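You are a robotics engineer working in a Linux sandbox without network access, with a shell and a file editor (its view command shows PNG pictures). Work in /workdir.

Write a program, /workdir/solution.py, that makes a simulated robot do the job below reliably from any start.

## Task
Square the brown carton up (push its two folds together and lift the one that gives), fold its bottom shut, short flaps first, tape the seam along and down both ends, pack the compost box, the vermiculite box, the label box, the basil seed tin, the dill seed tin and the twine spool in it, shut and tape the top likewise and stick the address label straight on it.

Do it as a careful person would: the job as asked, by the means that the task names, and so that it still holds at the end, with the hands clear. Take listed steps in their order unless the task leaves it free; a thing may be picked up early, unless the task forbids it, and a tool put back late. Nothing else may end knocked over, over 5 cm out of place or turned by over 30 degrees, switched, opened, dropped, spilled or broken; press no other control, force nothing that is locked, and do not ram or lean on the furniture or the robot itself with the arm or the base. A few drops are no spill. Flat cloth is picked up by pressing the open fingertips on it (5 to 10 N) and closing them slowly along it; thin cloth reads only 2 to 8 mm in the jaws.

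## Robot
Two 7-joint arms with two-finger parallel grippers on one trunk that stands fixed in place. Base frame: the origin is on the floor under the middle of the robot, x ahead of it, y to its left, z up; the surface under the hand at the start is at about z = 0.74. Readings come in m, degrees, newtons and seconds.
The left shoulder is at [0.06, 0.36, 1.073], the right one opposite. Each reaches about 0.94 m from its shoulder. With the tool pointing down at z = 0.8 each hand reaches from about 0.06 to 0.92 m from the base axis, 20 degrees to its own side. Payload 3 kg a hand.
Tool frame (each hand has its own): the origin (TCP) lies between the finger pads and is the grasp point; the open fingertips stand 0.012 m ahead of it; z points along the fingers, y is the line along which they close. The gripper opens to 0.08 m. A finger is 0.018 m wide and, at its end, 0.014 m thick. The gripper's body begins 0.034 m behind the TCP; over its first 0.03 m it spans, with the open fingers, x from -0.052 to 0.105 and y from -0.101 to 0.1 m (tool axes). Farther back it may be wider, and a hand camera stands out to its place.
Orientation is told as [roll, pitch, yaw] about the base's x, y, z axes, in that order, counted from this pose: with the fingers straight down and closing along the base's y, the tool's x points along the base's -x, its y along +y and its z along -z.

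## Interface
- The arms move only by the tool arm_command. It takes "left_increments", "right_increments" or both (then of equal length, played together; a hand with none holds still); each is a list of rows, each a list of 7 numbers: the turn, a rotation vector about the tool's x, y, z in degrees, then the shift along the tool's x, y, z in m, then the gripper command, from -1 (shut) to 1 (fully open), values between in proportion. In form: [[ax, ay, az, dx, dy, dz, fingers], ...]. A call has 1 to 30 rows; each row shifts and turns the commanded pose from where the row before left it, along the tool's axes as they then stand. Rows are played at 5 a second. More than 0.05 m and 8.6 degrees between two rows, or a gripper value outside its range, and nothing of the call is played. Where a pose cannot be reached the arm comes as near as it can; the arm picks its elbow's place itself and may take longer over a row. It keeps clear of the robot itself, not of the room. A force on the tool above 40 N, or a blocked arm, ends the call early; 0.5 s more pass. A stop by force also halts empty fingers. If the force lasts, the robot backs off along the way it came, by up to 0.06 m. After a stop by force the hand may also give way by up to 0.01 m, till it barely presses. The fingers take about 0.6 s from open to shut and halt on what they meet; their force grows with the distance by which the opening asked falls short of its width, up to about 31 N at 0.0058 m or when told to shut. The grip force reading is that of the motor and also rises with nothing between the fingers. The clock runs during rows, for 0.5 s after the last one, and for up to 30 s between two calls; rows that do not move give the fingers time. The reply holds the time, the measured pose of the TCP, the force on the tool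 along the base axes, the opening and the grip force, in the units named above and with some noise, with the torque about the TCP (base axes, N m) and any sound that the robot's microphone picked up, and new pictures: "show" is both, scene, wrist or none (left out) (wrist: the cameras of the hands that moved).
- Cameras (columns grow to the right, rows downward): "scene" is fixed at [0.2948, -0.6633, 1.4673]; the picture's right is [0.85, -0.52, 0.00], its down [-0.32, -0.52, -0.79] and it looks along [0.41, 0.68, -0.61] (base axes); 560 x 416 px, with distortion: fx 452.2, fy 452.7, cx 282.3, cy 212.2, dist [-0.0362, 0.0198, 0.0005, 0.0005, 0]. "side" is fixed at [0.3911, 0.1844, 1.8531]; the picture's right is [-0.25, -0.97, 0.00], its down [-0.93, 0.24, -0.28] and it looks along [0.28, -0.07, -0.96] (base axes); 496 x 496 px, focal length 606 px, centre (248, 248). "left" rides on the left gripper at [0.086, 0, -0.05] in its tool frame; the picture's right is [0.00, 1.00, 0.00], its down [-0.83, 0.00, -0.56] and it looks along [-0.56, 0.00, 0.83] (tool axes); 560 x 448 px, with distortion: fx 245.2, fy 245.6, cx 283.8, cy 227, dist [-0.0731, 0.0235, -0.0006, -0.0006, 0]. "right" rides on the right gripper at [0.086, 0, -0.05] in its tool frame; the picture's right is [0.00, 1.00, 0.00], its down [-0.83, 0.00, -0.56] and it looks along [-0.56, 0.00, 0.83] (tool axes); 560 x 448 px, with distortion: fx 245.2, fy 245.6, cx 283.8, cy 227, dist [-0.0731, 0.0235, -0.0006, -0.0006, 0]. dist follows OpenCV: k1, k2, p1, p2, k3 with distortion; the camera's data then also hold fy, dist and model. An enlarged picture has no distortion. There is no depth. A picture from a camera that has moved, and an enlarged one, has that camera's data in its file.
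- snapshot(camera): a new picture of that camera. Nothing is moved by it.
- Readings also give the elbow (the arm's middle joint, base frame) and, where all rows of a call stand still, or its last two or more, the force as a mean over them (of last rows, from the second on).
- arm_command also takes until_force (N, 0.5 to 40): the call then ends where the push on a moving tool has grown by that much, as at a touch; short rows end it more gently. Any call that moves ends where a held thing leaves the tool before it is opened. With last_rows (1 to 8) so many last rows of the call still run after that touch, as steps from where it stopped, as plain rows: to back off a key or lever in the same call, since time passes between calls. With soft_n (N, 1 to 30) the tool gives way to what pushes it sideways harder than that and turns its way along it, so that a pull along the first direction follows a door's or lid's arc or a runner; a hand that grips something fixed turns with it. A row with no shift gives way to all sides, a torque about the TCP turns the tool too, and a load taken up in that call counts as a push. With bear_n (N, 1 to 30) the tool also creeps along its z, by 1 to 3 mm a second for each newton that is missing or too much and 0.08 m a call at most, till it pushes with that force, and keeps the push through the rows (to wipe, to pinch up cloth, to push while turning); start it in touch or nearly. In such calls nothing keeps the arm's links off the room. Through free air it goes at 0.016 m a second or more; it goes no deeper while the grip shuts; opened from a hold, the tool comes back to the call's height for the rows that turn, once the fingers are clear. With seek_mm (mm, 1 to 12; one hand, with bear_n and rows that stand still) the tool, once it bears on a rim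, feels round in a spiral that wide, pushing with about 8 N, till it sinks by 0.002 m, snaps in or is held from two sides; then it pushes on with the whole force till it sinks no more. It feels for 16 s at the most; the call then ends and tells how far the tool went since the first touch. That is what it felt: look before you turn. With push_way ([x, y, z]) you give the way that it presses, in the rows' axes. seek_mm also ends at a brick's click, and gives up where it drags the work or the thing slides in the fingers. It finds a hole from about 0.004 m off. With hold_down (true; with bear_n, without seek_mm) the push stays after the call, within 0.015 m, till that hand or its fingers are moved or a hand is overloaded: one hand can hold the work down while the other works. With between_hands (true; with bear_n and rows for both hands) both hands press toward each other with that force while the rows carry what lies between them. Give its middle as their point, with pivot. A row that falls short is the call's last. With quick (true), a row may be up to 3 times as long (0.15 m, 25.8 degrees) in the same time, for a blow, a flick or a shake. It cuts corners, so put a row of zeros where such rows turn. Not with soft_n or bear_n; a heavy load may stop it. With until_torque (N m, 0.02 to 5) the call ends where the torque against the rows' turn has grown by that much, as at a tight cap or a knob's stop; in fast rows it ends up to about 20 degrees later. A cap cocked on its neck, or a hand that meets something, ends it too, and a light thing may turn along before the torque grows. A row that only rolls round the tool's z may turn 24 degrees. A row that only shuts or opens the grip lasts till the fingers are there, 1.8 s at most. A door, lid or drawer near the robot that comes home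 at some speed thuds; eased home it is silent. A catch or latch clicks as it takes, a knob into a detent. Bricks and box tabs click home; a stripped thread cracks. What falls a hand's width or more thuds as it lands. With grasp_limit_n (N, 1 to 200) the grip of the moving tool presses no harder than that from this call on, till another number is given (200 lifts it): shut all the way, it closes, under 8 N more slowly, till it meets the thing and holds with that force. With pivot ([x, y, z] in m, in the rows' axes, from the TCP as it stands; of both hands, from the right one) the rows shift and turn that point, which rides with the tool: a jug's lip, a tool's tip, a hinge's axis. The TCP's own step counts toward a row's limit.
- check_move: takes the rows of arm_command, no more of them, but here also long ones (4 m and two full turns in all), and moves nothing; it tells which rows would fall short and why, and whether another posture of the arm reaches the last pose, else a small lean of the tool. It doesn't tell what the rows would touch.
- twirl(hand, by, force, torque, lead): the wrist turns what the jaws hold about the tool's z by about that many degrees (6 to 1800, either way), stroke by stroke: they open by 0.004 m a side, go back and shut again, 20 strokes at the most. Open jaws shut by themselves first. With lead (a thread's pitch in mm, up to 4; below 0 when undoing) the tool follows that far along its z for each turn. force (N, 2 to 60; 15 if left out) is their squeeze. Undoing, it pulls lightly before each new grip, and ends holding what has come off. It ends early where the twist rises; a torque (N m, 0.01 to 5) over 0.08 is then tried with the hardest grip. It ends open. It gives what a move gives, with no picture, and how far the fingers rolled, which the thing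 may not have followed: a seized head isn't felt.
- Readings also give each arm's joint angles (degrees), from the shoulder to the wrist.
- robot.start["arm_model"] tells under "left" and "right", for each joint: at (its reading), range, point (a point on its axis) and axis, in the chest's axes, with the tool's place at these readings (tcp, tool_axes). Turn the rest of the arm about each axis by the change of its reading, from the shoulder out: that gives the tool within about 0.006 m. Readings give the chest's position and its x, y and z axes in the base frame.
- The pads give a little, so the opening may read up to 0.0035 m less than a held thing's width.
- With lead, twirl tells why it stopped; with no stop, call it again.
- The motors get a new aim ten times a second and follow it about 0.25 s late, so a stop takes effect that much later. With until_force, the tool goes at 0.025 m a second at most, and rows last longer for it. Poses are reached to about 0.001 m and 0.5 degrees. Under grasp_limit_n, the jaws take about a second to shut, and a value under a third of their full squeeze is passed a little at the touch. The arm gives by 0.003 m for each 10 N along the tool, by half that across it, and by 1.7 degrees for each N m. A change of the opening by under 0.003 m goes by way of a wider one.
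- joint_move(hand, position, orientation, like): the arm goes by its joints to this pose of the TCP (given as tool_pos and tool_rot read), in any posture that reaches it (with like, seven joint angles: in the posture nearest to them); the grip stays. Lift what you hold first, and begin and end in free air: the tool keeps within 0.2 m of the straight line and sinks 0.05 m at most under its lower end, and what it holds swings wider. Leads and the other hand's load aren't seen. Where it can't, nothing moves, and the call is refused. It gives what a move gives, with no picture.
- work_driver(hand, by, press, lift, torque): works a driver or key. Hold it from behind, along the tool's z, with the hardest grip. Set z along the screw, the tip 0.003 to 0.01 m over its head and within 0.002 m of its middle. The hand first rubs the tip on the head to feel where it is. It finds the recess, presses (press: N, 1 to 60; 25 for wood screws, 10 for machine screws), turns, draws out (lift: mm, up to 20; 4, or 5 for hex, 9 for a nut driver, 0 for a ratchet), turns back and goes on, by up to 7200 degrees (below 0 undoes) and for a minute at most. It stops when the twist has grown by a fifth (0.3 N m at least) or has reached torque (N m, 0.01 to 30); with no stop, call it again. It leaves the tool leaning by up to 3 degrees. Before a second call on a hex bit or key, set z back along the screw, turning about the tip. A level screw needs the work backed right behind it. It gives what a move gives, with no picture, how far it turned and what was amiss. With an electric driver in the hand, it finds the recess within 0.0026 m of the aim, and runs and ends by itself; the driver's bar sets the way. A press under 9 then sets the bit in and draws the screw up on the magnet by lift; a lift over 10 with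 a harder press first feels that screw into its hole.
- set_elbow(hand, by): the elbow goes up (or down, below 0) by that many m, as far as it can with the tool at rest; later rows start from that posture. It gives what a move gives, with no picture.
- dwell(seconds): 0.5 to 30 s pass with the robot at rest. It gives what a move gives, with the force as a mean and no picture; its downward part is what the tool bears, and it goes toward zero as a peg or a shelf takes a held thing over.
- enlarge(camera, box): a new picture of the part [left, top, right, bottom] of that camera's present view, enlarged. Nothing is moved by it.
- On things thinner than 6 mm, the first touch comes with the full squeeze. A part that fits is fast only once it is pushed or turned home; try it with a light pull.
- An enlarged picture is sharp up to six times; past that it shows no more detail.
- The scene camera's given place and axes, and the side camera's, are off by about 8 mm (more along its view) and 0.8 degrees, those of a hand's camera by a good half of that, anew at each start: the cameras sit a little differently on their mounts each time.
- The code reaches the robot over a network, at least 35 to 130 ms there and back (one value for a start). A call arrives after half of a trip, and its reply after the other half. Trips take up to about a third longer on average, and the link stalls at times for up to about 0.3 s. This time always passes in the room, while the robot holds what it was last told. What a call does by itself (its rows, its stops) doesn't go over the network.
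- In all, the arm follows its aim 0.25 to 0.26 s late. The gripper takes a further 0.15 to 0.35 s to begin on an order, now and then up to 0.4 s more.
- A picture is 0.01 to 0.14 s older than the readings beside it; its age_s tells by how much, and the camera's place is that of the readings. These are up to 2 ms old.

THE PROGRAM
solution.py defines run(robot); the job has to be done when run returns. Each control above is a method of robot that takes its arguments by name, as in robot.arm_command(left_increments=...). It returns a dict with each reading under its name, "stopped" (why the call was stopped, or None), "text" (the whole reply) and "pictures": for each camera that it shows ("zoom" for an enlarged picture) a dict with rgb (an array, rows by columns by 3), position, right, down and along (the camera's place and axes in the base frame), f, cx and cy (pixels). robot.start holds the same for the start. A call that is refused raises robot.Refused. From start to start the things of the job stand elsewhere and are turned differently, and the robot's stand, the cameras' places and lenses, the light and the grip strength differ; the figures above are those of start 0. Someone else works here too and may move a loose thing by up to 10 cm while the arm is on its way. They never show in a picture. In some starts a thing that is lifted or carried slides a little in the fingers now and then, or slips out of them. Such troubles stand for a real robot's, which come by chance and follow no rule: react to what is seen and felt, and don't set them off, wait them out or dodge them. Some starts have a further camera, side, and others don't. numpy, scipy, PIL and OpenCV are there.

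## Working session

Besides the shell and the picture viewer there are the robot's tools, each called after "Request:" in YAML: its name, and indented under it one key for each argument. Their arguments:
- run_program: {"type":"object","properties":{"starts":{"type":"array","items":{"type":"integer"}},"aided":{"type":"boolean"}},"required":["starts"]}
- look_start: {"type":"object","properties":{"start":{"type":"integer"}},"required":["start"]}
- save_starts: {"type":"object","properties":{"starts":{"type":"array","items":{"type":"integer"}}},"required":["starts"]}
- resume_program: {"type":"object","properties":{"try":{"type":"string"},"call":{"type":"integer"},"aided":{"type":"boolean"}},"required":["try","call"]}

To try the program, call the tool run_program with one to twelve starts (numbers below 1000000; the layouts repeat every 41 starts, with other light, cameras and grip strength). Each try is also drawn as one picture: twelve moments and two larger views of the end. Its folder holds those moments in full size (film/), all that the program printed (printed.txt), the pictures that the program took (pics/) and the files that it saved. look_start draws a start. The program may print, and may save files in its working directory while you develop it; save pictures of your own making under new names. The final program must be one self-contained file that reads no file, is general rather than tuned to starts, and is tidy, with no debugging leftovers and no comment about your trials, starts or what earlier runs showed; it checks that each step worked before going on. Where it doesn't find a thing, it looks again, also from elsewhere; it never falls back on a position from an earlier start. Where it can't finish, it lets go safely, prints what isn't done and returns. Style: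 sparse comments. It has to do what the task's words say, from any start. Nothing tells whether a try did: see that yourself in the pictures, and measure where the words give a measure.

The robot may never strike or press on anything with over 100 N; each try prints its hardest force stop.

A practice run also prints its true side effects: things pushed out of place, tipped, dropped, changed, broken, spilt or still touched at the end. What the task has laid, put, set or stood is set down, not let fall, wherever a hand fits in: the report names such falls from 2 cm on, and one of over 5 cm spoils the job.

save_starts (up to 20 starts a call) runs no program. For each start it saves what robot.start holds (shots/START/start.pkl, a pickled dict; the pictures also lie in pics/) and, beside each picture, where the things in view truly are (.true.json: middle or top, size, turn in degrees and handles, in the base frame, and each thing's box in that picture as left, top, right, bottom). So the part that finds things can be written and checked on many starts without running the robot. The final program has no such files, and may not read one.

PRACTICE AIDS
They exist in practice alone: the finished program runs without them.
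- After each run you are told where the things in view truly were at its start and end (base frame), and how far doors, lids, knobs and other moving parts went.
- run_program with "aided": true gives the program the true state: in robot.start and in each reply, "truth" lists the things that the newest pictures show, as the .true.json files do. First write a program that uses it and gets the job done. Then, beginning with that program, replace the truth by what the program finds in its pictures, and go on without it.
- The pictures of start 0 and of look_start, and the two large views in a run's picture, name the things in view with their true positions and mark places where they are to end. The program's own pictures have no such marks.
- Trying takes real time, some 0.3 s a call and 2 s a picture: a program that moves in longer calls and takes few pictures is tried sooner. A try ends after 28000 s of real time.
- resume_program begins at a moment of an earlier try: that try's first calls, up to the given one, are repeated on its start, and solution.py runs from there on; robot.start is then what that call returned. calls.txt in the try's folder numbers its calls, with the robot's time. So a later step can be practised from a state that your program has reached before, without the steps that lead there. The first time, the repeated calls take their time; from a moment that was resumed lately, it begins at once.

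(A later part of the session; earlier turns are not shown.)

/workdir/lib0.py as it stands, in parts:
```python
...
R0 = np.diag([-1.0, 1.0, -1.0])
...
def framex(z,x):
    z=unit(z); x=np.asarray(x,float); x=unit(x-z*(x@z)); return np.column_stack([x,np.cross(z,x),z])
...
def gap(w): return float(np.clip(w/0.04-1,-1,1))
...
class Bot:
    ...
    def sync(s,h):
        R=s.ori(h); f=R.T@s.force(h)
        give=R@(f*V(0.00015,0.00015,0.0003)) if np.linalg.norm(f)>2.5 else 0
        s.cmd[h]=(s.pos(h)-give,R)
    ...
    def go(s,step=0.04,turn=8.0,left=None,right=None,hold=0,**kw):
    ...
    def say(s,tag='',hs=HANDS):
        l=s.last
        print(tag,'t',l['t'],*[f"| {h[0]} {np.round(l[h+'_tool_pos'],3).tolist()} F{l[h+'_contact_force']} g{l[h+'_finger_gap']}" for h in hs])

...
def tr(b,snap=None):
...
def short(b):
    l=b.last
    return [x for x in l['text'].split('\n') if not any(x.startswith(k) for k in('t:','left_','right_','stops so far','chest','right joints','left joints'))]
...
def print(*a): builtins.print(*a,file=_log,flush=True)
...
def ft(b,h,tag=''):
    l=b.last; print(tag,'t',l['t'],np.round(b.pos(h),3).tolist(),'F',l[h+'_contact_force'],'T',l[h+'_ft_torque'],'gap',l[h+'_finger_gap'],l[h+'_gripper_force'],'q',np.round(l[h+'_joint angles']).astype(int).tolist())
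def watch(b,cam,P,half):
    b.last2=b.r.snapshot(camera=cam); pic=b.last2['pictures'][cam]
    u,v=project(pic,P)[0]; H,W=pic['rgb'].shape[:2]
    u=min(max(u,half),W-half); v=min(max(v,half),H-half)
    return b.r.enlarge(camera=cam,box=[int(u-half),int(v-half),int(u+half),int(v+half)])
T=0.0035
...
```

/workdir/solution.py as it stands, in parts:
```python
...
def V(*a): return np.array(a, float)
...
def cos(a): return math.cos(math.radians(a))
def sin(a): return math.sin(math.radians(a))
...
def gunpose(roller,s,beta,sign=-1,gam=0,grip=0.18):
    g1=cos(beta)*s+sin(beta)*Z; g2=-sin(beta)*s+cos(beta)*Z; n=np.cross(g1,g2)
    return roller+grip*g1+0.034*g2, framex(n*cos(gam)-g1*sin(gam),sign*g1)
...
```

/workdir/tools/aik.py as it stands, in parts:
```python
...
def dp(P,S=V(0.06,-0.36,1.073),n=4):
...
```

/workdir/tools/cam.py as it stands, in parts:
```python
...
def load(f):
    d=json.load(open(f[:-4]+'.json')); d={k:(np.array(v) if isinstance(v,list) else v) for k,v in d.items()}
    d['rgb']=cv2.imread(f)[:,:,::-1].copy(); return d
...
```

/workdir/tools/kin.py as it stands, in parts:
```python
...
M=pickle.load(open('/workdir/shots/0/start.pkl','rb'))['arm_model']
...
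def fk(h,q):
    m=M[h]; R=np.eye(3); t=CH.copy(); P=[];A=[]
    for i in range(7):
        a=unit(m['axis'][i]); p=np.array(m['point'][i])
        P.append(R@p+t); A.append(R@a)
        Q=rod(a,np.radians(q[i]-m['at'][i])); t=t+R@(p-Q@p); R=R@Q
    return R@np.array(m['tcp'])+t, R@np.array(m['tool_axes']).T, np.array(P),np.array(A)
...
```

View /workdir/start0/pics/000_scene.png

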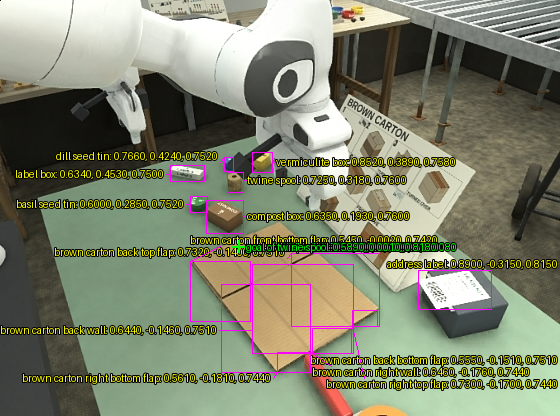

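View /workdir/start0/pics/000_side.png

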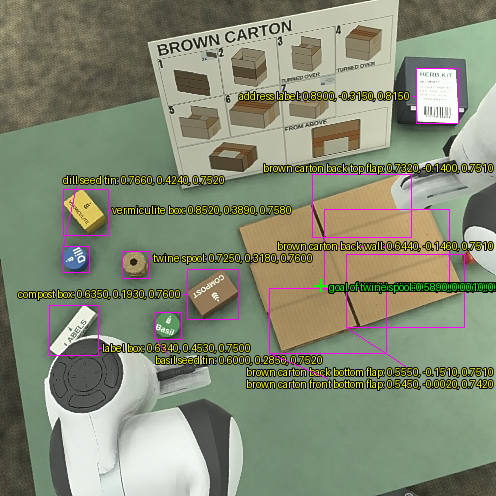

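```bash
cd /workdir; cat tools/kin.py; cat tools/summ.py tools/mont.py tools/cam.py tmp/lay.py; ls runs/023_start0 runs/026_start0; cat runs/026_start0/log.txt; cat runs/023_start0/log.txt; python3 -c "
import json;print(json.dumps(json.load(open('shots/0/pics/000_side.true.json')))[:3500])"; ls shots/0 shots/0/pics
```

```text
import pickle,sys,numpy as np
sys.path.insert(0,'/workdir')
from lib0 import *
from builtins import print
M=pickle.load(open('/workdir/shots/0/start.pkl','rb'))['arm_model']
CH=V(0,0,1.073)
def rod(a,t):
    K=np.array([[0,-a[2],a[1]],[a[2],0,-a[0]],[-a[1],a[0],0]]); return np.eye(3)+np.sin(t)*K+(1-np.cos(t))*K@K
def fk(h,q):
    m=M[h]; R=np.eye(3); t=CH.copy(); P=[];A=[]
    for i in range(7):
        a=unit(m['axis'][i]); p=np.array(m['point'][i])
        P.append(R@p+t); A.append(R@a)
        Q=rod(a,np.radians(q[i]-m['at'][i])); t=t+R@(p-Q@p); R=R@Q
    return R@np.array(m['tcp'])+t, R@np.array(m['tool_axes']).T, np.array(P),np.array(A)
def ik(h,p,R,q0,it=60,null=0.05):
    q=np.array(q0,float); lo,hi=np.array(M[h]['range']).T; mid=(lo+hi)/2; half=(hi-lo)/2
    for k in range(it):
        pp,RR,P,A=fk(h,q)
        e=np.r_[p-pp,0.3*Rot.from_matrix(R@RR.T).as_rotvec()]
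        J=np.vstack([np.cross(A,pp-P).T,0.3*A.T])
        Ji=J.T@np.linalg.inv(J@J.T+1e-5*np.eye(6))
        x=(q-mid)/half
        g=-x**5*6-0.2*x*V(0,0,1,0,0.3,0,0)
        dq=Ji@e+(np.eye(7)-Ji@J)@g*null*(k<it-8)
        dq*=min(1,0.2/max(1e-9,abs(dq).max()))
        q=np.clip(q+np.degrees(dq),lo,hi)
    pp,RR,P,A=fk(h,q)
    return q,np.linalg.norm(p-pp)+0.3*np.linalg.norm(Rot.from_matrix(R@RR.T).as_rotvec())
def margin(h,q):
    lo,hi=np.array(M[h]['range']).T; return np.minimum(q-lo,hi-q).min()
def follow(h,poses,q0=None,n=6):
    q=np.array(M[h]['at'] if q0 is None else q0); p,R,_,_=fk(h,q); out=[]
    for pp,RR in poses:
        rv=Rot.from_matrix(RR@R.T).as_rotvec()
        for s in np.linspace(0,1,n+1)[1:]:
            q,e=ik(h,p+(pp-p)*s,Rot.from_rotvec(rv*s).as_matrix()@R,q,it=14 if s<1 else 40)
        p,R=pp,RR; out.append((q.copy(),e))
    return out
import json,pickle,glob,os,numpy as np
def truth(s):
    T={}
    for f in glob.glob(f'/workdir/shots/{s}/pics/*.true.json'):
        d=json.load(open(f))
        for k,v in d.items():
            if isinstance(v,list):
                for x in v: T[x['name']]=x
    return T
if __name__=='__main__':
  names=set()
  for s in range(41):
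    if not os.path.exists(f'shots/{s}'): continue
    T=truth(s); names|=set(T)
    st=pickle.load(open(f'shots/{s}/start.pkl','rb'))
    def g(n):
        x=T.get(n)
        if not x: return '-'
        c=x.get('centre',x.get('top'))
        return f"({c[0]:.2f},{c[1]:.2f},{c[2]:.3f}|{x.get('yaw',0):.0f})"
    print(s,'S' if 'side' in st['pictures'] else ' ','C',g('brown carton'),'bw',g('brown carton back wall'),'lab',g('address label'),'comp',g('compost box'),'lf',g('leaflet'),'gun',g('tape gun'), len(T))
  print(names)
import sys
from PIL import Image, ImageDraw
# mont.py out cols [scale] files...
out=sys.argv[1]; cols=int(sys.argv[2]); a=sys.argv[3:]
sc=1
try: sc=float(a[0]); a=a[1:]
except ValueError: pass
ims=[Image.open(f).convert('RGB') for f in a]
ims=[m.resize((int(m.width*sc),int(m.height*sc)),Image.LANCZOS) for m in ims]
W=max(m.width for m in ims);H=max(m.height for m in ims)
o=Image.new('RGB',(W*cols,H*((len(ims)+cols-1)//cols)))
for i,m in enumerate(ims):
    ImageDraw.Draw(m).text((2,2),a[i].split('/')[-1][:-4] if len(set(x.split('/')[1] for x in a))==1 else a[i].split('/')[1]+' '+a[i].split('/')[-1][:-4],fill=(255,0,255))
    o.paste(m,((i%cols)*W,(i//cols)*H))
o.save(out)
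import json,sys,numpy as np,cv2
sys.path.insert(0,'/workdir')
from lib0 import *
def load(f):
    d=json.load(open(f[:-4]+'.json')); d={k:(np.array(v) if isinstance(v,list) else v) for k,v in d.items()}
    d['rgb']=cv2.imread(f)[:,:,::-1].copy(); return d
from builtins import print
import sys; sys.path.insert(0,'/workdir/tools')
from summ import truth
import numpy as np, cv2
def draw(ss,fn):
    S=600; im=np.full((int(1.4*S),int(1.1*S),3),255,np.uint8)
    px=lambda p:(int(p[0]*S),int((0.7-p[1])*S))
    for k in range(0,12):
        cv2.line(im,px((k/10,-.7)),px((k/10,.7)),(225,225,225)); cv2.putText(im,str(k/10),px((k/10,-.69)),0,.35,(0,0,0))
    for k in range(-7,8):
        cv2.line(im,px((0,k/10)),px((1.1,k/10)),(225,225,225)); cv2.putText(im,str(k/10),px((0,k/10)),0,.35,(0,0,0))
    for s in ss:
        T=truth(s)
        for n,x in T.items():
            if 'size' not in x or 'centre' not in x: continue
            c=np.array(x['centre'][:2]); a=np.radians(x['yaw']); u=np.array([np.cos(a),np.sin(a)]); v=np.array([-u[1],u[0]]); L,W=x['size'][:2]
            col=(0,140,0)
            if n=='brown carton': c=c+0.075*u; L,W=.36,.25; col=(120,200,240)
            if 'gun' in n: col=(0,0,255)
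            if 'address' in n: col=(200,0,0)
            if 'leaflet' in n: col=(130,130,130)
            cv2.polylines(im,[np.array([px(c+i*L/2*u+j*W/2*v) for i,j in((1,1),(1,-1),(-1,-1),(-1,1))])],True,col,1)
    return im
fl=(1,19,31,33)
cv2.imwrite('tmp/a.png',np.hstack([draw([s for s in range(41) if s not in fl],''),draw(fl,'')]))
runs/023_start0:
calls.txt
film
film.png
log.txt
pics
printed.txt
solution.py

runs/026_start0:
calls.txt
film
film.png
log.txt
pics
printed.txt
solution.py
 t 289.4 | l [0.411, 0.073, 0.933] F[-3.5, 1.5, 13.6] g0.0793 | r [0.572, -0.16, 1.08] F[2.8, -3.1, -4.6] g0.0221
   truth C[0.399, -0.045, 0.866] yaw-55.0 tilt90 bbf=90.3 bw=90.3 fbf=90.3 lbf=90.0 ltf=-0.0 lw=89.7
   ! ['heard: rip']
edge-0.009 0.002 t 291.2 [0.575, -0.162, 1.089] F [2.3, -2.1, -0.9] T [-0.35, -0.16, 0.0] gap 0.0221 30.6 q [103, -41, -80, 152, 10, -25, -35]
edge-0.009 0.009 t 292.7 [0.574, -0.162, 1.094] F [0.5, 0.5, -4.0] T [-0.02, 0.01, 0.03] gap 0.022 31.1 q [102, -41, -78, 152, 10, -25, -34]
edge-0.005 0.015 t 294.1 [0.572, -0.158, 1.101] F [-0.3, 0.8, -4.1] T [-0.02, 0.01, -0.02] gap 0.022 30.6 q [101, -40, -76, 152, 11, -24, -34]
edge0.002 0.015 t 295.6 [0.568, -0.153, 1.101] F [-0.7, 0.3, -3.9] T [-0.01, 0.0, 0.0] gap 0.022 31.1 q [101, -40, -76, 153, 12, -25, -33]
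edge0.005 0.0105 t 297.0 [0.567, -0.15, 1.097] F [0.2, -0.1, 0.3] T [0.19, 0.2, -0.01] gap 0.022 30.6 q [102, -40, -77, 153, 12, -26, -33]
top0.02 t 298.6 [0.554, -0.132, 1.1] F [-0.2, -0.1, -0.3] T [0.16, 0.22, 0.02] gap 0.022 31.1 q [103, -36, -74, 154, 13, -28, -32]
   ! ['heard: rip']
top0.04 t 300.3 [0.538, -0.11, 1.103] F [-0.2, -0.1, 0.8] T [0.26, 0.31, -0.01] gap 0.022 31.2 q [104, -32, -72, 155, 16, -31, -30]
   ! ['heard: rip']
top0.06 t 301.9 [0.522, -0.087, 1.106] F [-0.1, 0.5, -1.5] T [0.2, 0.19, 0.0] gap 0.022 31.0 q [104, -26, -68, 155, 17, -33, -27]
top0.09 t 303.9 [0.498, -0.053, 1.11] F [-0.1, 0.5, -1.5] T [0.1, 0.18, -0.02] gap 0.022 30.8 q [81, -12, -43, 156, 8, -33, -9]
top0.12 t 306.0 [0.475, -0.019, 1.113] F [0.2, 0.3, -4.8] T [0.06, 0.07, -0.01] gap 0.022 30.9 q [58, -8, -12, 155, 19, -33, -12]
   truth C[0.399, -0.045, 0.866] yaw-55.0 tilt90 bbf=90.3 bw=90.3 fbf=90.3 lbf=90.0 ltf=-0.0 lw=89.7
   truth C[0.399, -0.045, 0.866] yaw-55.0 tilt90 bbf=90.3 bw=90.3 fbf=90.3 lbf=90.0 lw=89.7 rbf=90.0
top0.15 t 315.8 [0.457, 0.006, 1.114] F [0.4, -0.8, -3.2] T [0.08, 0.06, -0.03] gap 0.022 31.4 q [47, -7, 4, 153, 27, -33, -14]
   ! ['heard: snap']
top0.18 t 317.5 [0.44, 0.03, 1.115] F [0.1, 0.8, -4.0] T [0.04, 0.06, 0.02] gap 0.022 31.2 q [33, -6, 24, 151, 34, -33, -17]
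top0.21 t 319.1 [0.423, 0.055, 1.115] F [-0.4, 1.3, -4.6] T [0.03, 0.02, 0.01] gap 0.022 30.8 q [11, -6, 50, 148, 42, -33, -20]
out0.02 t 321.4 [0.398, 0.089, 1.12] F [0.0, 0.3, -4.8] T [0.05, 0.07, 0.01] gap 0.022 31.3 q [-21, -12, 89, 142, 56, -29, -29]
   ! off right 0.0061
out0.04 t 322.8 [0.386, 0.105, 1.121] F [-0.3, -0.5, -4.0] T [0.03, 0.05, 0.0] gap 0.022 31.2 q [-24, -19, 92, 141, 56, -25, -24]
out0.075 t 324.7 [0.367, 0.134, 1.114] F [0.4, 0.8, -4.2] T [0.08, 0.08, -0.02] gap 0.022 30.7 q [-28, -28, 98, 138, 61, -20, -21]
arc20 t 327.2 [0.362, 0.142, 1.088] F [0.0, 0.5, -3.8] T [0.11, 0.06, 0.03] gap 0.022 31.1 q [-33, -32, 104, 138, 60, -21, -19]
arc35 t 329.0 [0.366, 0.137, 1.069] F [-0.1, 0.2, -4.1] T [0.06, 0.09, 0.04] gap 0.022 31.1 q [-38, -30, 109, 139, 56, -25, -15]
arc45 t 330.9 [0.37, 0.132, 1.058] F [0.0, 0.5, -3.2] T [0.11, 0.06, -0.02] gap 0.022 30.9 q [-41, -28, 112, 140, 52, -28, -13]
arc52 t 332.4 [0.373, 0.127, 1.051] F [0.2, -0.4, -3.7] T [0.08, 0.07, -0.01] gap 0.022 31.0 q [-43, -28, 113, 142, 49, -29, -10]
arc58 t 333.8 [0.376, 0.123, 1.046] F [-0.7, 0.1, -1.6] T [0.08, 0.16, -0.01] gap 0.022 31.2 q [-45, -28, 115, 142, 47, -30, -8]
away t 337.7 [0.359, 0.147, 1.106] F [-0.2, -0.1, -4.1] T [0.07, 0.07, 0.02] gap 0.022 31.2 q [-28, -37, 97, 137, 58, -15, -15]
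 t 261.1 | l [0.41, 0.073, 0.934] F[-2.2, 0.7, 13.9] g0.0786 | r [0.572, -0.385, 0.822] F[-0.6, -0.8, 0.2] g0.0601
at t 262.3 [0.572, -0.384, 0.772] F [-1.0, -0.4, -0.5] T [0.0, 0.01, 0.05] gap 0.0601 0.0 q [37, 35, -33, 130, -14, 26, -64]
grip t 264.8 [0.572, -0.384, 0.772] F [1.6, 0.1, 0.4] T [0.0, -0.02, 0.08] gap 0.0219 31.2 q [37, 35, -33, 130, -14, 26, -64]
up t 266.6 [0.571, -0.385, 0.872] F [-0.3, -0.7, -4.2] T [0.31, 0.09, 0.0] gap 0.0219 30.7 q [43, 20, -40, 132, -19, 38, -66]
near t 274.0 [0.588, -0.181, 1.04] F [0.2, -0.6, -3.2] T [0.0, 0.02, 0.02] gap 0.0219 31.1 q [111, -61, -83, 149, 34, -33, -72]
[{'name': 'red tape gun', 'centre': [0.594, -0.184, 0.996], 'size': [0.307, 0.125, 0.058], 'yaw': 123.0, 'tilt': 91, 'foot_top_z': [0.832, 1.161], 'handles': [[0.598, -0.19, 1.091]]}]
touch t 277.6 [0.576, -0.164, 1.04] F [0.4, -0.2, -4.0] T [-0.14, -0.06, -0.02] gap 0.0219 30.6 q [112, -50, -88, 152, 15, -33, -48]
press0.002 t 279.0 [0.575, -0.163, 1.04] F [1.9, -2.7, -2.6] T [-0.4, -0.26, -0.01] gap 0.0219 31.1 q [112, -49, -89, 153, 13, -33, -46]
   ! ['heard: rip']
press0.004 t 280.5 [0.574, -0.162, 1.04] F [2.4, -3.5, -3.6] T [-0.54, -0.35, -0.02] gap 0.0221 31.3 q [112, -47, -90, 153, 10, -34, -42]
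press0.006 t 281.9 [0.573, -0.16, 1.04] F [3.2, -4.6, -4.0] T [-0.66, -0.48, -0.09] gap 0.022 31.3 q [112, -45, -91, 153, 7, -33, -39]
   ! ['heard: rip']
up0.01 t 283.6 [0.573, -0.16, 1.05] F [2.8, -3.5, -4.5] T [-0.69, -0.44, -0.01] gap 0.022 31.2 q [110, -44, -88, 153, 8, -32, -38]
up0.02 t 285.1 [0.573, -0.16, 1.06] F [1.8, -2.5, -4.3] T [-0.65, -0.4, -0.03] gap 0.022 30.7 q [108, -43, -86, 153, 9, -30, -37]
   ! ['heard: rip']
up0.03 t 286.5 [0.572, -0.16, 1.07] F [2.9, -3.7, -4.5] T [-0.62, -0.39, -0.04] gap 0.022 31.2 q [106, -41, -83, 153, 9, -29, -36]
up0.04 t 287.9 [0.573, -0.16, 1.08] F [2.3, -3.7, -4.2] T [-0.62, -0.36, -0.01] gap 0.022 30.7 q [104, -41, -81, 153, 10, -28, -36]
[{'name': 'red tape gun', 'centre': [0.58, -0.165, 1.036], 'size': [0.307, 0.125, 0.058], 'yaw': 123.0, 'tilt': 90, 'foot_top_z': [0.872, 1.199], 'handles': [[0.581, -0.168, 1.131]]}]
t: 287.9
left_tool_pos: [0.4105, 0.0724, 0.9352]
left_tool_rot: [0.1, -30.3, -55.1]
left_contact_force: [-1.7, 2.2, 9.6]
left_mean force: [-2.0, 2.58, 10.01]
left_ft_torque: [0.04, -0.01, 0.01]
left_finger_gap: 0.0795
left_gripper_force: 0.1
left_joint angles: [-80.8, 11.9, 115.0, 162.7, -5.4, -5.9, -17.7]
left_elbow: [0.1415, 0.3786, 1.388]
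right_tool_pos: [0.5726, -0.1604, 1.08]
right_tool_rot: [30.4, -61.5, 7.6]
right_contact_force: [2.3, -3.7, -4.2]
right_mean force: [2.79, -3.47, -4.28]
right_ft_torque: [-0.62, -0.36, -0.01]
right_finger_gap: 0.022
right_gripper_force: 30.7
right_joint angles: [104.5, -40.7, -81.2, 152.9, 9.9, -27.7, -35.7]
right_elbow: [0.184, -0.5305, 1.3198]
right joints allow a turn about the tool's z of: [190.0, -230.0]
chest position: [-0.0001, -0.0002, 1.073]
chest axes: [[1.0, 0.0, 0.0], [0.0, 1.0, 0.0001], [0.0, -0.0001, 1.0]]
stops so far: 2, the hardest at 40 N
{"time_s": 0.0, "things": [{"name": "brown carton", "centre": [0.634, 0.004, 0.742], "size": [0.21, 0.101, 0.004], "yaw": -86.0, "tilt": 0, "foot_top_z": [0.74, 0.743]}, {"name": "compost box", "centre": [0.635, 0.193, 0.76], "size": [0.078, 0.052, 0.04], "yaw": 109.0, "tilt": 0, "foot_top_z": [0.74, 0.78], "box": [187, 269, 238, 319]}, {"name": "brown carton inside", "top": [0.589, 0.001, 0.818], "size": [0.198, 0.138], "yaw": -86.0}, {"name": "vermiculite box", "centre": [0.852, 0.389, 0.758], "size": [0.07, 0.045, 0.036], "yaw": -154.0, "tilt": 0, "foot_top_z": [0.74, 0.776], "box": [63, 189, 108, 235]}, {"name": "label box", "centre": [0.634, 0.453, 0.75], "size": [0.098, 0.028, 0.02], "yaw": -50.0, "tilt": 0, "foot_top_z": [0.74, 0.76], "box": [49, 305, 98, 355]}, {"name": "basil seed tin", "centre": [0.6, 0.285, 0.752], "size": [0.045, 0.045, 0.025], "yaw": -125.0, "tilt": 0, "foot_top_z": [0.74, 0.765], "box": [155, 312, 181, 339]}, {"name": "dill seed tin", "centre": [0.766, 0.424, 0.752], "size": [0.045, 0.045, 0.025], "yaw": 13.0, "tilt": 0, "foot_top_z": [0.74, 0.765], "box": [63, 246, 89, 272]}, {"name": "twine spool", "centre": [0.725, 0.318, 0.76], "size": [0.042, 0.042, 0.04], "yaw": -132.0, "tilt": 0, "foot_top_z":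 [0.74, 0.78], "box": [122, 251, 149, 278]}, {"name": "address label", "centre": [0.89, -0.315, 0.815], "size": [0.076, 0.114, 0.0], "yaw": -108.0, "tilt": 0, "foot_top_z": [0.814, 0.816], "box": [416, 68, 458, 123]}, {"name": "brown carton back wall", "centre": [0.644, -0.146, 0.751], "moves": "turns", "axis": [-1.0, -0.06, 0.0], "pivot": [0.65, -0.25, 0.749], "now": 178.0, "shut_open": [90.0, 0.0], "box": [324, 209, 449, 289]}, {"name": "brown carton back bottom flap", "centre": [0.555, -0.151, 0.751], "handles": [[0.527, -0.187, 0.751]], "moves": "turns", "axis": [0.06, -1.0, 0.0], "pivot": [0.593, -0.149, 0.751], "now": 0.0, "shut_open": [90.0, 0.0], "box": [346, 254, 464, 327]}, {"name": "brown carton right wall", "centre": [0.646, -0.176, 0.744], "moves": "turns", "axis": [-1.0, -0.06, 0.0], "pivot": [0.641, -0.101, 0.743], "now": 2.0, "shut_open": [90.0, 0.0]}, {"name": "brown carton right bottom flap", "centre": [0.561, -0.181, 0.744], "handles": [[0.53, -0.159, 0.744]], "moves": "turns", "axis": [-0.06, 1.0, -0.03], "pivot": [0.599, -0.179, 0.744], "now": -0.0, "shut_open": [90.0, 0.0]}, {"name": "brown carton back top flap", "centre": [0.732, -0.14, 0.751], "handles": [[0.762, -0.138, 0.751]], "moves": "turns", "axis": [-0.06, 1.0, 0.0], "pivot": [0.694, -0.142, 0.751], "now": 0.0, "shut_open": [90.0, 0.0], "box": [312, 174, 411, 237]}, {"name": "brown carton right top flap", "centre": [0.73, -0.17, 0.744], "handles": [[0.76, -0.168, 0.744]], "moves": "turns", "axis": [0.06, -1.0, 0.03], "pivot": [0.692, -0.173, 0.744], "now": -0.0, "shut_open": [90.0, 0.0]}, {"name": "brown carton front bottom flap", "centre": [0.545, -0.002, 0.742], "handles": [[0.513, 0.03, 0.742]], "moves": "turns", "axis": [-0.06, 1.0, 0.0], "pivot": [0.583, 0.001, 0.742], "now": 0.0, "shut_open":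 [90.0, 0.0], "box": [269, 288, 386, 353]}]}
shots/0:
pics
start.pkl

shots/0/pics:
000_left.json
000_left.png
000_left.true.json
000_right.json
000_right.png
000_right.true.json
000_scene.json
000_scene.png
000_scene.true.json
000_side.json
000_side.png
000_side.true.json
```

```bash
cd /workdir; cat > tmp/x.py <<'E'
import sys; sys.path.insert(0,'/workdir/tools')
from aik import *
np.set_printoptions(linewidth=200,suppress=True)
def path(O,az,gam=25,t2=60):
    s=V(cos(az),sin(az),0); top=O+0.0545*Z; E1=top-0.1085*s; E2=top+0.1085*s
    G=lambda p,t: gunpose(p,s,90-t,-1,gam)
    return [G(E1-.03*s-.05*Z,-15),G(E1-.012*s+.012*Z,-15),G(E1+.07*s+.012*Z,-10),G(E1+.14*s+.012*Z,15),G(E2+.012*Z,40),G(E2+.012*s,t2),G(E2+.012*s-.05*Z,t2),G(E2+.03*s-.07*Z,30)]
for O,az in ((V(.461,0,.866),125),(V(.461,0,.866),140),(V(.38,0,.866),145),(V(.38,0,.79),145),(V(.461,0,.79),140)):
    m,tr_=dp(path(O,az)); print(O,az,m)
    for q in tr_[::4]: print('   ',np.round(q),np.round(fk('right',q)[2][3],2))
print(M['right']['range'])
E
python3 tmp/x.py; tail -5 runs/022_start0/log.txt; cat runs/023_start0/solution.py | sed -n '/^def run/,$p'
```

```text
[0.461 0.    0.866] 125 29.394530140379675
    [ -78.   71.   86.  136. -134.   15.   77.] [ 0.2  -0.64  1.17]
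    [ -81.   59.   94.  136. -125.   11.   80.] [ 0.19 -0.61  1.24]
    [ -75.   63.  102.  143. -129.   28.   86.] [ 0.21 -0.6   1.23]
    [ -54.   56.  112.  146. -125.   61.   80.] [ 0.27 -0.51  1.27]
    [ -16.   40.   99.  134. -118.   83.   74.] [ 0.27 -0.34  1.32]
    [  19.   29.   69.  125. -112.   87.   68.] [ 0.2  -0.23  1.34]
    [  22.   37.   66.  125. -118.   92.   71.] [ 0.23 -0.21  1.31]
    [ -12.   54.   92.  137. -130.   88.   83.] [ 0.33 -0.33  1.26]
[0.461 0.    0.866] 140 27.18757549710247
    [-63.  59.  74. 128. -83.  -7.  26.] [ 0.26 -0.58  1.22]
    [-69.  64.  86. 131. -81.   5.  26.] [ 0.24 -0.6   1.21]
    [ -68.   60.   93.  134. -117.   10.   65.] [ 0.24 -0.58  1.23]
    [ -64.   50.  111.  145. -129.   35.   77.] [ 0.23 -0.53  1.3 ]
    [ -38.   37.  114.  146. -123.   65.   74.] [ 0.24 -0.4   1.35]
    [ -10.   16.   94.  141. -117.   70.   74.] [ 0.15 -0.29  1.38]
    [   3.   31.   81.  142. -127.   84.   74.] [ 0.23 -0.27  1.34]
    [ -30.   38.  101.  147. -132.   63.   89.] [ 0.26 -0.38  1.33]
[0.38  0.    0.866] 145 26.565011168884876
    [-71.  66.  80. 137. -96.   0.  32.] [ 0.23 -0.61  1.19]
    [-76.  63.  90. 141. -82.   3.  26.] [ 0.21 -0.61  1.22]
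    [ -75.   60.   99.  144. -119.    9.   68.] [ 0.21 -0.6   1.24]
    [ -74.   47.  125.  154. -126.   31.   83.] [ 0.18 -0.53  1.32]
    [ -43.   35.  128.  153. -116.   66.   77.] [ 0.21 -0.41  1.36]
    [ -12.   20.  109.  147. -113.   78.   74.] [ 0.16 -0.3   1.38]
    [   7.   29.   89.  148. -120.   88.   77.] [ 0.2  -0.26  1.35]
    [ -28.   43.  109.  156. -128.   71.   89.] [ 0.27 -0.38  1.32]
[0.38 0.   0.79] 145 21.473049820764768
    [ -64.   70.   71.  127. -134.   -4.   65.] [ 0.26 -0.6   1.16]
    [ -68.   63.   78.  133. -120.   -4.   59.] [ 0.24 -0.6   1.2 ]
    [ -70.   72.   88.  145. -136.   16.   71.] [ 0.24 -0.61  1.17]
    [ -59.   62.  105.  159. -142.   47.   80.] [ 0.27 -0.55  1.24]
    [ -27.   35.  110.  155. -126.   72.   86.] [ 0.24 -0.36  1.35]
    [  12.   36.   83.  148. -125.   95.   77.] [ 0.23 -0.24  1.32]
    [  21.   43.   72.  147. -131.  100.   80.] [ 0.25 -0.2   1.29]
    [ -14.   47.   91.  156. -140.   79.   95.] [ 0.3  -0.34  1.29]
[0.461 0.    0.79 ] 140 20.976662028741504
    [ -59.   70.   69.  119. -123.   -5.   56.] [ 0.28 -0.58  1.15]
    [ -63.   63.   74.  125. -109.   -3.   50.] [ 0.27 -0.58  1.2 ]
    [ -64.   71.   85.  134. -134.   14.   71.] [ 0.26 -0.59  1.17]
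    [ -55.   63.   98.  149. -143.   46.   77.] [ 0.28 -0.54  1.23]
    [ -26.   36.   98.  148. -132.   69.   83.] [ 0.26 -0.36  1.33]
    [  14.   25.   69.  141. -125.   80.   80.] [ 0.2  -0.24  1.35]
    [  18.   38.   65.  141. -133.   89.   80.] [ 0.25 -0.22  1.3 ]
    [ -17.   43.   84.  148. -142.   70.   95.] [ 0.3  -0.34  1.3 ]
[[-164.0, 164.0], [-99.0, 99.0], [-164.0, 164.0], [6.0, 174.0], [-164.0, 164.0], [-33.0, 179.0], [-209.0, 119.0]]
   truth C[0.398, -0.045, 0.866] yaw-55.0 tilt90 bbf=82.4 bw=90.2 fbf=83.0 lbf=89.3 ltf=-0.0 lw=89.8 rbf=89.2
z0.005 t 255.1 | l [0.41, 0.073, 0.936] F[-1.2, 2.0, 12.7] g0.0787
   truth C[0.398, -0.045, 0.866] yaw-55.0 tilt90 bbf=86.7 bw=90.2 fbf=87.3 lbf=89.5 ltf=-0.0 lw=89.8 rbf=89.5
z0.003 t 256.4 | l [0.41, 0.073, 0.934] F[-1.6, 2.3, 13.7] g0.0787
   truth C[0.398, -0.045, 0.866] yaw-55.0 tilt90 bbf=89.6 bw=90.2 fbf=90.1 lbf=89.8 ltf=-0.0 lw=89.8 rbf=89.8
def run(robot):
    b=Bot(robot); h='right'; gam=25
    O=V(0.461,-0.001,0.866); u=V(cos(-55),sin(-55),0); s=-u
    g1=V(0.087,0.996,0); P=V(0.576,-0.332,0.772)-0.053*g1
    R=framex(-Z*cos(gam)-g1*sin(gam),-g1)
    b.go(right=[(V(0.42,-0.33,1.08),None),(P+0.2*Z,R,gap(.06)),(P+0.05*Z,R)]); b.say()
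    b.go(right=[(P,R)],step=0.02); ft(b,h,'at')
    b.go(right=[(P,R,-1)],hold=4); ft(b,h,'grip')
    b.go(right=[(P+0.1*Z,R)],step=0.02); ft(b,h,'up')
    G=lambda p,t: gunpose(p,s,90-t,-1,gam)
    top=O+0.0545*Z; E1=top-0.1205*s
    b.go(right=[(P+0.3*Z,R),G(E1-0.08*s+0.05*Z,-15),G(E1-0.02*s-0.045*Z,-15)],step=0.03,turn=6,hold=2); ft(b,h,'near')
    t=watch(b,'scene',E1,70)['truth']; print([x for x in t if 'tape' in x['name']])
    b.go(right=[G(E1+0.02*s-0.045*Z,-15)],until_force=1.5,step=0.002); ft(b,h,'touch')
    p,R=b.cmd[h]
    for d in (0.002,0.004,0.006):
        b.go(right=[(p+d*s,R)],hold=3); ft(b,h,f'press{d}')
    watch(b,'scene',E1,70)
    for z in (0.01,0.02,0.03,0.04):
        b.go(right=[(p+d*s+z*Z,R)],step=0.005,hold=2); ft(b,h,f'up{z}')
    t=watch(b,'scene',E1,70)['truth']; print([x for x in t if 'tape' in x['name']]); print(b.last['text'])
```

```bash
cd /workdir; cat > exp.py <<'E'
def run(robot):
    b=Bot(robot); h='right'; gam=25
    O=V(0.461,-0.001,0.866); u=V(cos(-55),sin(-55),0); s=-u; n=np.cross(s,Z)
    g1=V(0.087,0.996,0); P=V(0.576,-0.332,0.772)-0.053*g1
    R=framex(-Z*cos(gam)-g1*sin(gam),-g1)
    b.go(right=[(V(0.42,-0.33,1.08),None),(P+0.2*Z,R,gap(.06)),(P+0.05*Z,R)]); b.say()
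    b.go(right=[(P,R)],step=0.02); ft(b,h,'at')
    b.go(right=[(P,R,-1)],hold=4); ft(b,h,'grip')
    b.go(right=[(P+0.1*Z,R)],step=0.02); ft(b,h,'up')
    G=lambda p,t: gunpose(p,s,90-t,-1,gam)
    top=O+0.0545*Z; E1=top-0.1085*s; E2=top+0.1085*s
    p,Q=G(E1-0.12*s-0.02*Z,-15)
    b.go(right=[(P+0.3*Z,R)])
    e=Rot.from_matrix(Q@R0.T).as_euler('xyz',degrees=True)
    b.last=robot.joint_move(hand=h,position=p.tolist(),orientation=e.tolist(),like=[-70,70,75,130,-130,10,70]); b.sync(h); ft(b,h,'jm'); print(short(b))
    b.go(right=[G(E1-0.03*s-0.05*Z,-15)],step=0.02,hold=2); ft(b,h,'near')
    t=watch(b,'scene',E1,90)['truth']; print([x for x in t if 'tape' in x['name']])
    b.go(right=[G(E1+0.01*s-0.05*Z,-15)],until_force=1.5,step=0.002); ft(b,h,'touch')
    p,R=b.cmd[h]; d=(p-G(E1-0.012*s-0.05*Z,-15)[0])@s; print('d',d)
    b.go(right=[G(E1+(d-0.012+0.006)*s-0.05*Z,-15)],step=0.003,hold=3); ft(b,h,'press')
    b.go(right=[G(E1+(d-0.012+0.006)*s-0.006*Z,-15)],step=0.005,hold=2); ft(b,h,'wall')
    for ds,dz in ((-0.009,0.002),(-0.009,0.009),(-0.005,0.015),(0.002,0.015),(0.005,0.0105)):
        b.go(right=[G(E1+(ds+d)*s+dz*Z,-15)],step=0.004)
    ft(b,h,'edge')
    for dd in (0.005,0.03,0.065):
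        try:
            w=b.cmd[h][1].T@-Z
            b.go(right=[(b.cmd[h][0]+s*(G(E1+(dd+d)*s,-15)[0]-b.cmd[h][0])@np.outer(s,s)*0+s*((G(E1+(dd+d)*s,-15)[0]-b.cmd[h][0])@s),None)],step=0.004,hold=3,bear_n=6,push_way=w.tolist()); ft(b,h,f'bear{dd}'); print(short(b))
        except robot.Refused as e: print(e); return
    tr(b,'side'); watch(b,'scene',top,90)
E
cat lib0.py exp.py > solution.py; grep -n "" runs/022_start0/calls.txt | tail -4
```

```text
109:109 256.4 s arm_command
110:110 256.6 s snapshot
111:111 256.7 s snapshot
112:112 256.9 s enlarge
```

Request:
resume_program:
  try: "runs/022_start0"
  call: 112
  aided: true

```text
start 0: the program crashed; ended at 269 s after 6 calls; force stops 0; side effects: kit carton back bottom is still touched; kit carton front bottom is still touched; kit gun is still touched; picture: runs/027_start0/film.png
truly, at the start (base frame, m): brown carton middle [0.634, 0.004, 0.742], turned -86.0 degrees; compost box middle [0.635, 0.193, 0.76], turned 109.0 degrees; brown carton inside top [0.589, 0.001, 0.818], turned -86.0 degrees; vermiculite box middle [0.852, 0.389, 0.758], turned -154.0 degrees; label box middle [0.634, 0.453, 0.75], turned -50.0 degrees; basil seed tin middle [0.6, 0.285, 0.752], turned -125.0 degrees; dill seed tin middle [0.766, 0.424, 0.752], turned 13.0 degrees; twine spool middle [0.725, 0.318, 0.76], turned -132.0 degrees; address label middle [0.89, -0.315, 0.815], turned -108.0 degrees; brown carton back wall middle [0.644, -0.146, 0.751], turned to 178.0 degrees (shut 90.0, open 0.0); brown carton back bottom flap middle [0.555, -0.151, 0.751], turned to 0.0 degrees (shut 90.0, open 0.0); brown carton right wall middle [0.646, -0.176, 0.744], turned to 2.0 degrees (shut 90.0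, open 0.0); brown carton right bottom flap middle [0.561, -0.181, 0.744], turned to -0.0 degrees (shut 90.0, open 0.0); brown carton back top flap middle [0.732, -0.14, 0.751], turned to 0.0 degrees (shut 90.0, open 0.0); brown carton right top flap middle [0.73, -0.17, 0.744], turned to -0.0 degrees (shut 90.0, open 0.0); brown carton front bottom flap middle [0.545, -0.002, 0.742], turned to 0.0 degrees (shut 90.0, open 0.0)
truly, at the end (base frame, m): brown carton middle [0.398, -0.045, 0.866], turned -55.0 degrees; compost box middle [0.632, 0.201, 0.76], turned 101.0 degrees; brown carton inside top [0.461, -0.001, 0.911], turned -55.0 degrees; vermiculite box middle [0.852, 0.389, 0.758], turned -154.0 degrees; label box middle [0.634, 0.453, 0.75], turned -50.0 degrees; basil seed tin middle [0.6, 0.285, 0.752], turned -125.0 degrees; dill seed tin middle [0.766, 0.424, 0.752], turned 13.0 degrees; twine spool middle [0.725, 0.318, 0.76], turned -132.0 degrees; address label middle [0.89, -0.315, 0.815], turned -108.0 degrees; brown carton left bottom flap middle [0.422, 0.055, 0.913], turned to 90.0 degrees (shut 90.0, open 0.0); red tape gun middle [0.585, -0.427, 1.069], turned -95.0 degrees; brown carton left wall middle [0.4, 0.086, 0.866], turned to 89.8 degrees (shut 90.0, open 0.0); brown carton back bottom flap middle [0.493, 0.021, 0.917], turned to 90.0 degrees (shut 90.0, open 0.0); brown carton front bottom flap middle [0.429, -0.023, 0.917], turned to 90.3 degrees (shut 90.0, open 0.0); brown carton back wall middle [0.524, 0.043, 0.866], turned to 90.2 degrees (shut 90.0, open 0.0); brown carton left top flap middle [0.4, 0.086, 0.781], turned to -0.0 degrees (shut 90.0, open 0.0)
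truly, parts that move: brown carton back wall turns from 90 (shut) to 0 (open) degrees: 178 at the start, 90.2 to 178 on the way, 90.2 at the end; brown carton back bottom flap turns from 90 (shut) to 0 (open) degrees: 0 at the start, 0 to 90 on the way, 90 at the end; brown carton right wall turns from 90 (shut) to 0 (open) degrees: 2 at the start, 2 to 2 on the way, 2 at the end; brown carton right bottom flap turns from 90 (shut) to 0 (open) degrees: -0 at the start, -0 to 89.8 on the way, 89.8 at the end; brown carton back top flap turns from 90 (shut) to 0 (open) degrees: 0 at the start, 0 to 0 on the way, 0 at the end; brown carton right top flap turns from 90 (shut) to 0 (open) degrees: -0 at the start, -0 to -0 on the way, -0 at the end; brown carton front bottom flap turns from 90 (shut) to 0 (open) degrees: 0 at the start, 0 to 90.3 on the way, 90.3 at the end; brown carton left bottom flap turns from 90 (shut) to 0 (open) degrees: 89.8 at the start, 89.8 to 90 on the way, 90 at the end
Traceback (most recent call last):
  File "solution.py", line 235, in run
    b.last=robot.joint_move(hand=h,position=p.tolist(),orientation=e.tolist(),like=[-70,70,75,130,-130,10,70]); b.sync(h); ft(b,h,'jm'); print(short(b))
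           ~~~~~~~~~~~~~~~~^^^^^^^^^^^^^^^^^^^^^^^^^^^^^^^^^^^^^^^^^^^^^^^^^^^^^^^^^^^^^^^^^^^^^^^^^^^^^^^^^^^
Refused: it found no way there; nothing moved
```

```bash
cd /workdir; d=$(ls -d runs/*|tail -1); cat $d/log.txt; tail -3 $d/calls.txt; ls $d/pics
```

```text
 t 261.1 | l [0.41, 0.073, 0.934] F[-0.9, 0.7, 12.5] g0.0787 | r [0.572, -0.385, 0.822] F[-0.6, -0.6, 0.0] g0.0601
at t 262.4 [0.571, -0.384, 0.771] F [-0.1, -0.8, -0.4] T [-0.03, -0.02, 0.02] gap 0.0601 0.2 q [37, 35, -33, 130, -14, 26, -64]
grip t 264.8 [0.572, -0.384, 0.772] F [0.7, 0.0, -1.0] T [-0.02, -0.05, 0.06] gap 0.022 30.8 q [37, 35, -33, 130, -14, 26, -65]
up t 266.8 [0.572, -0.385, 0.872] F [0.2, -0.6, -4.6] T [0.25, 0.05, -0.03] gap 0.022 30.9 q [43, 20, -40, 132, -19, 38, -66]
115 264.8 s arm_command
116 266.8 s arm_command
117 268.6 s arm_command
146_zoom.json
146_zoom.png
```

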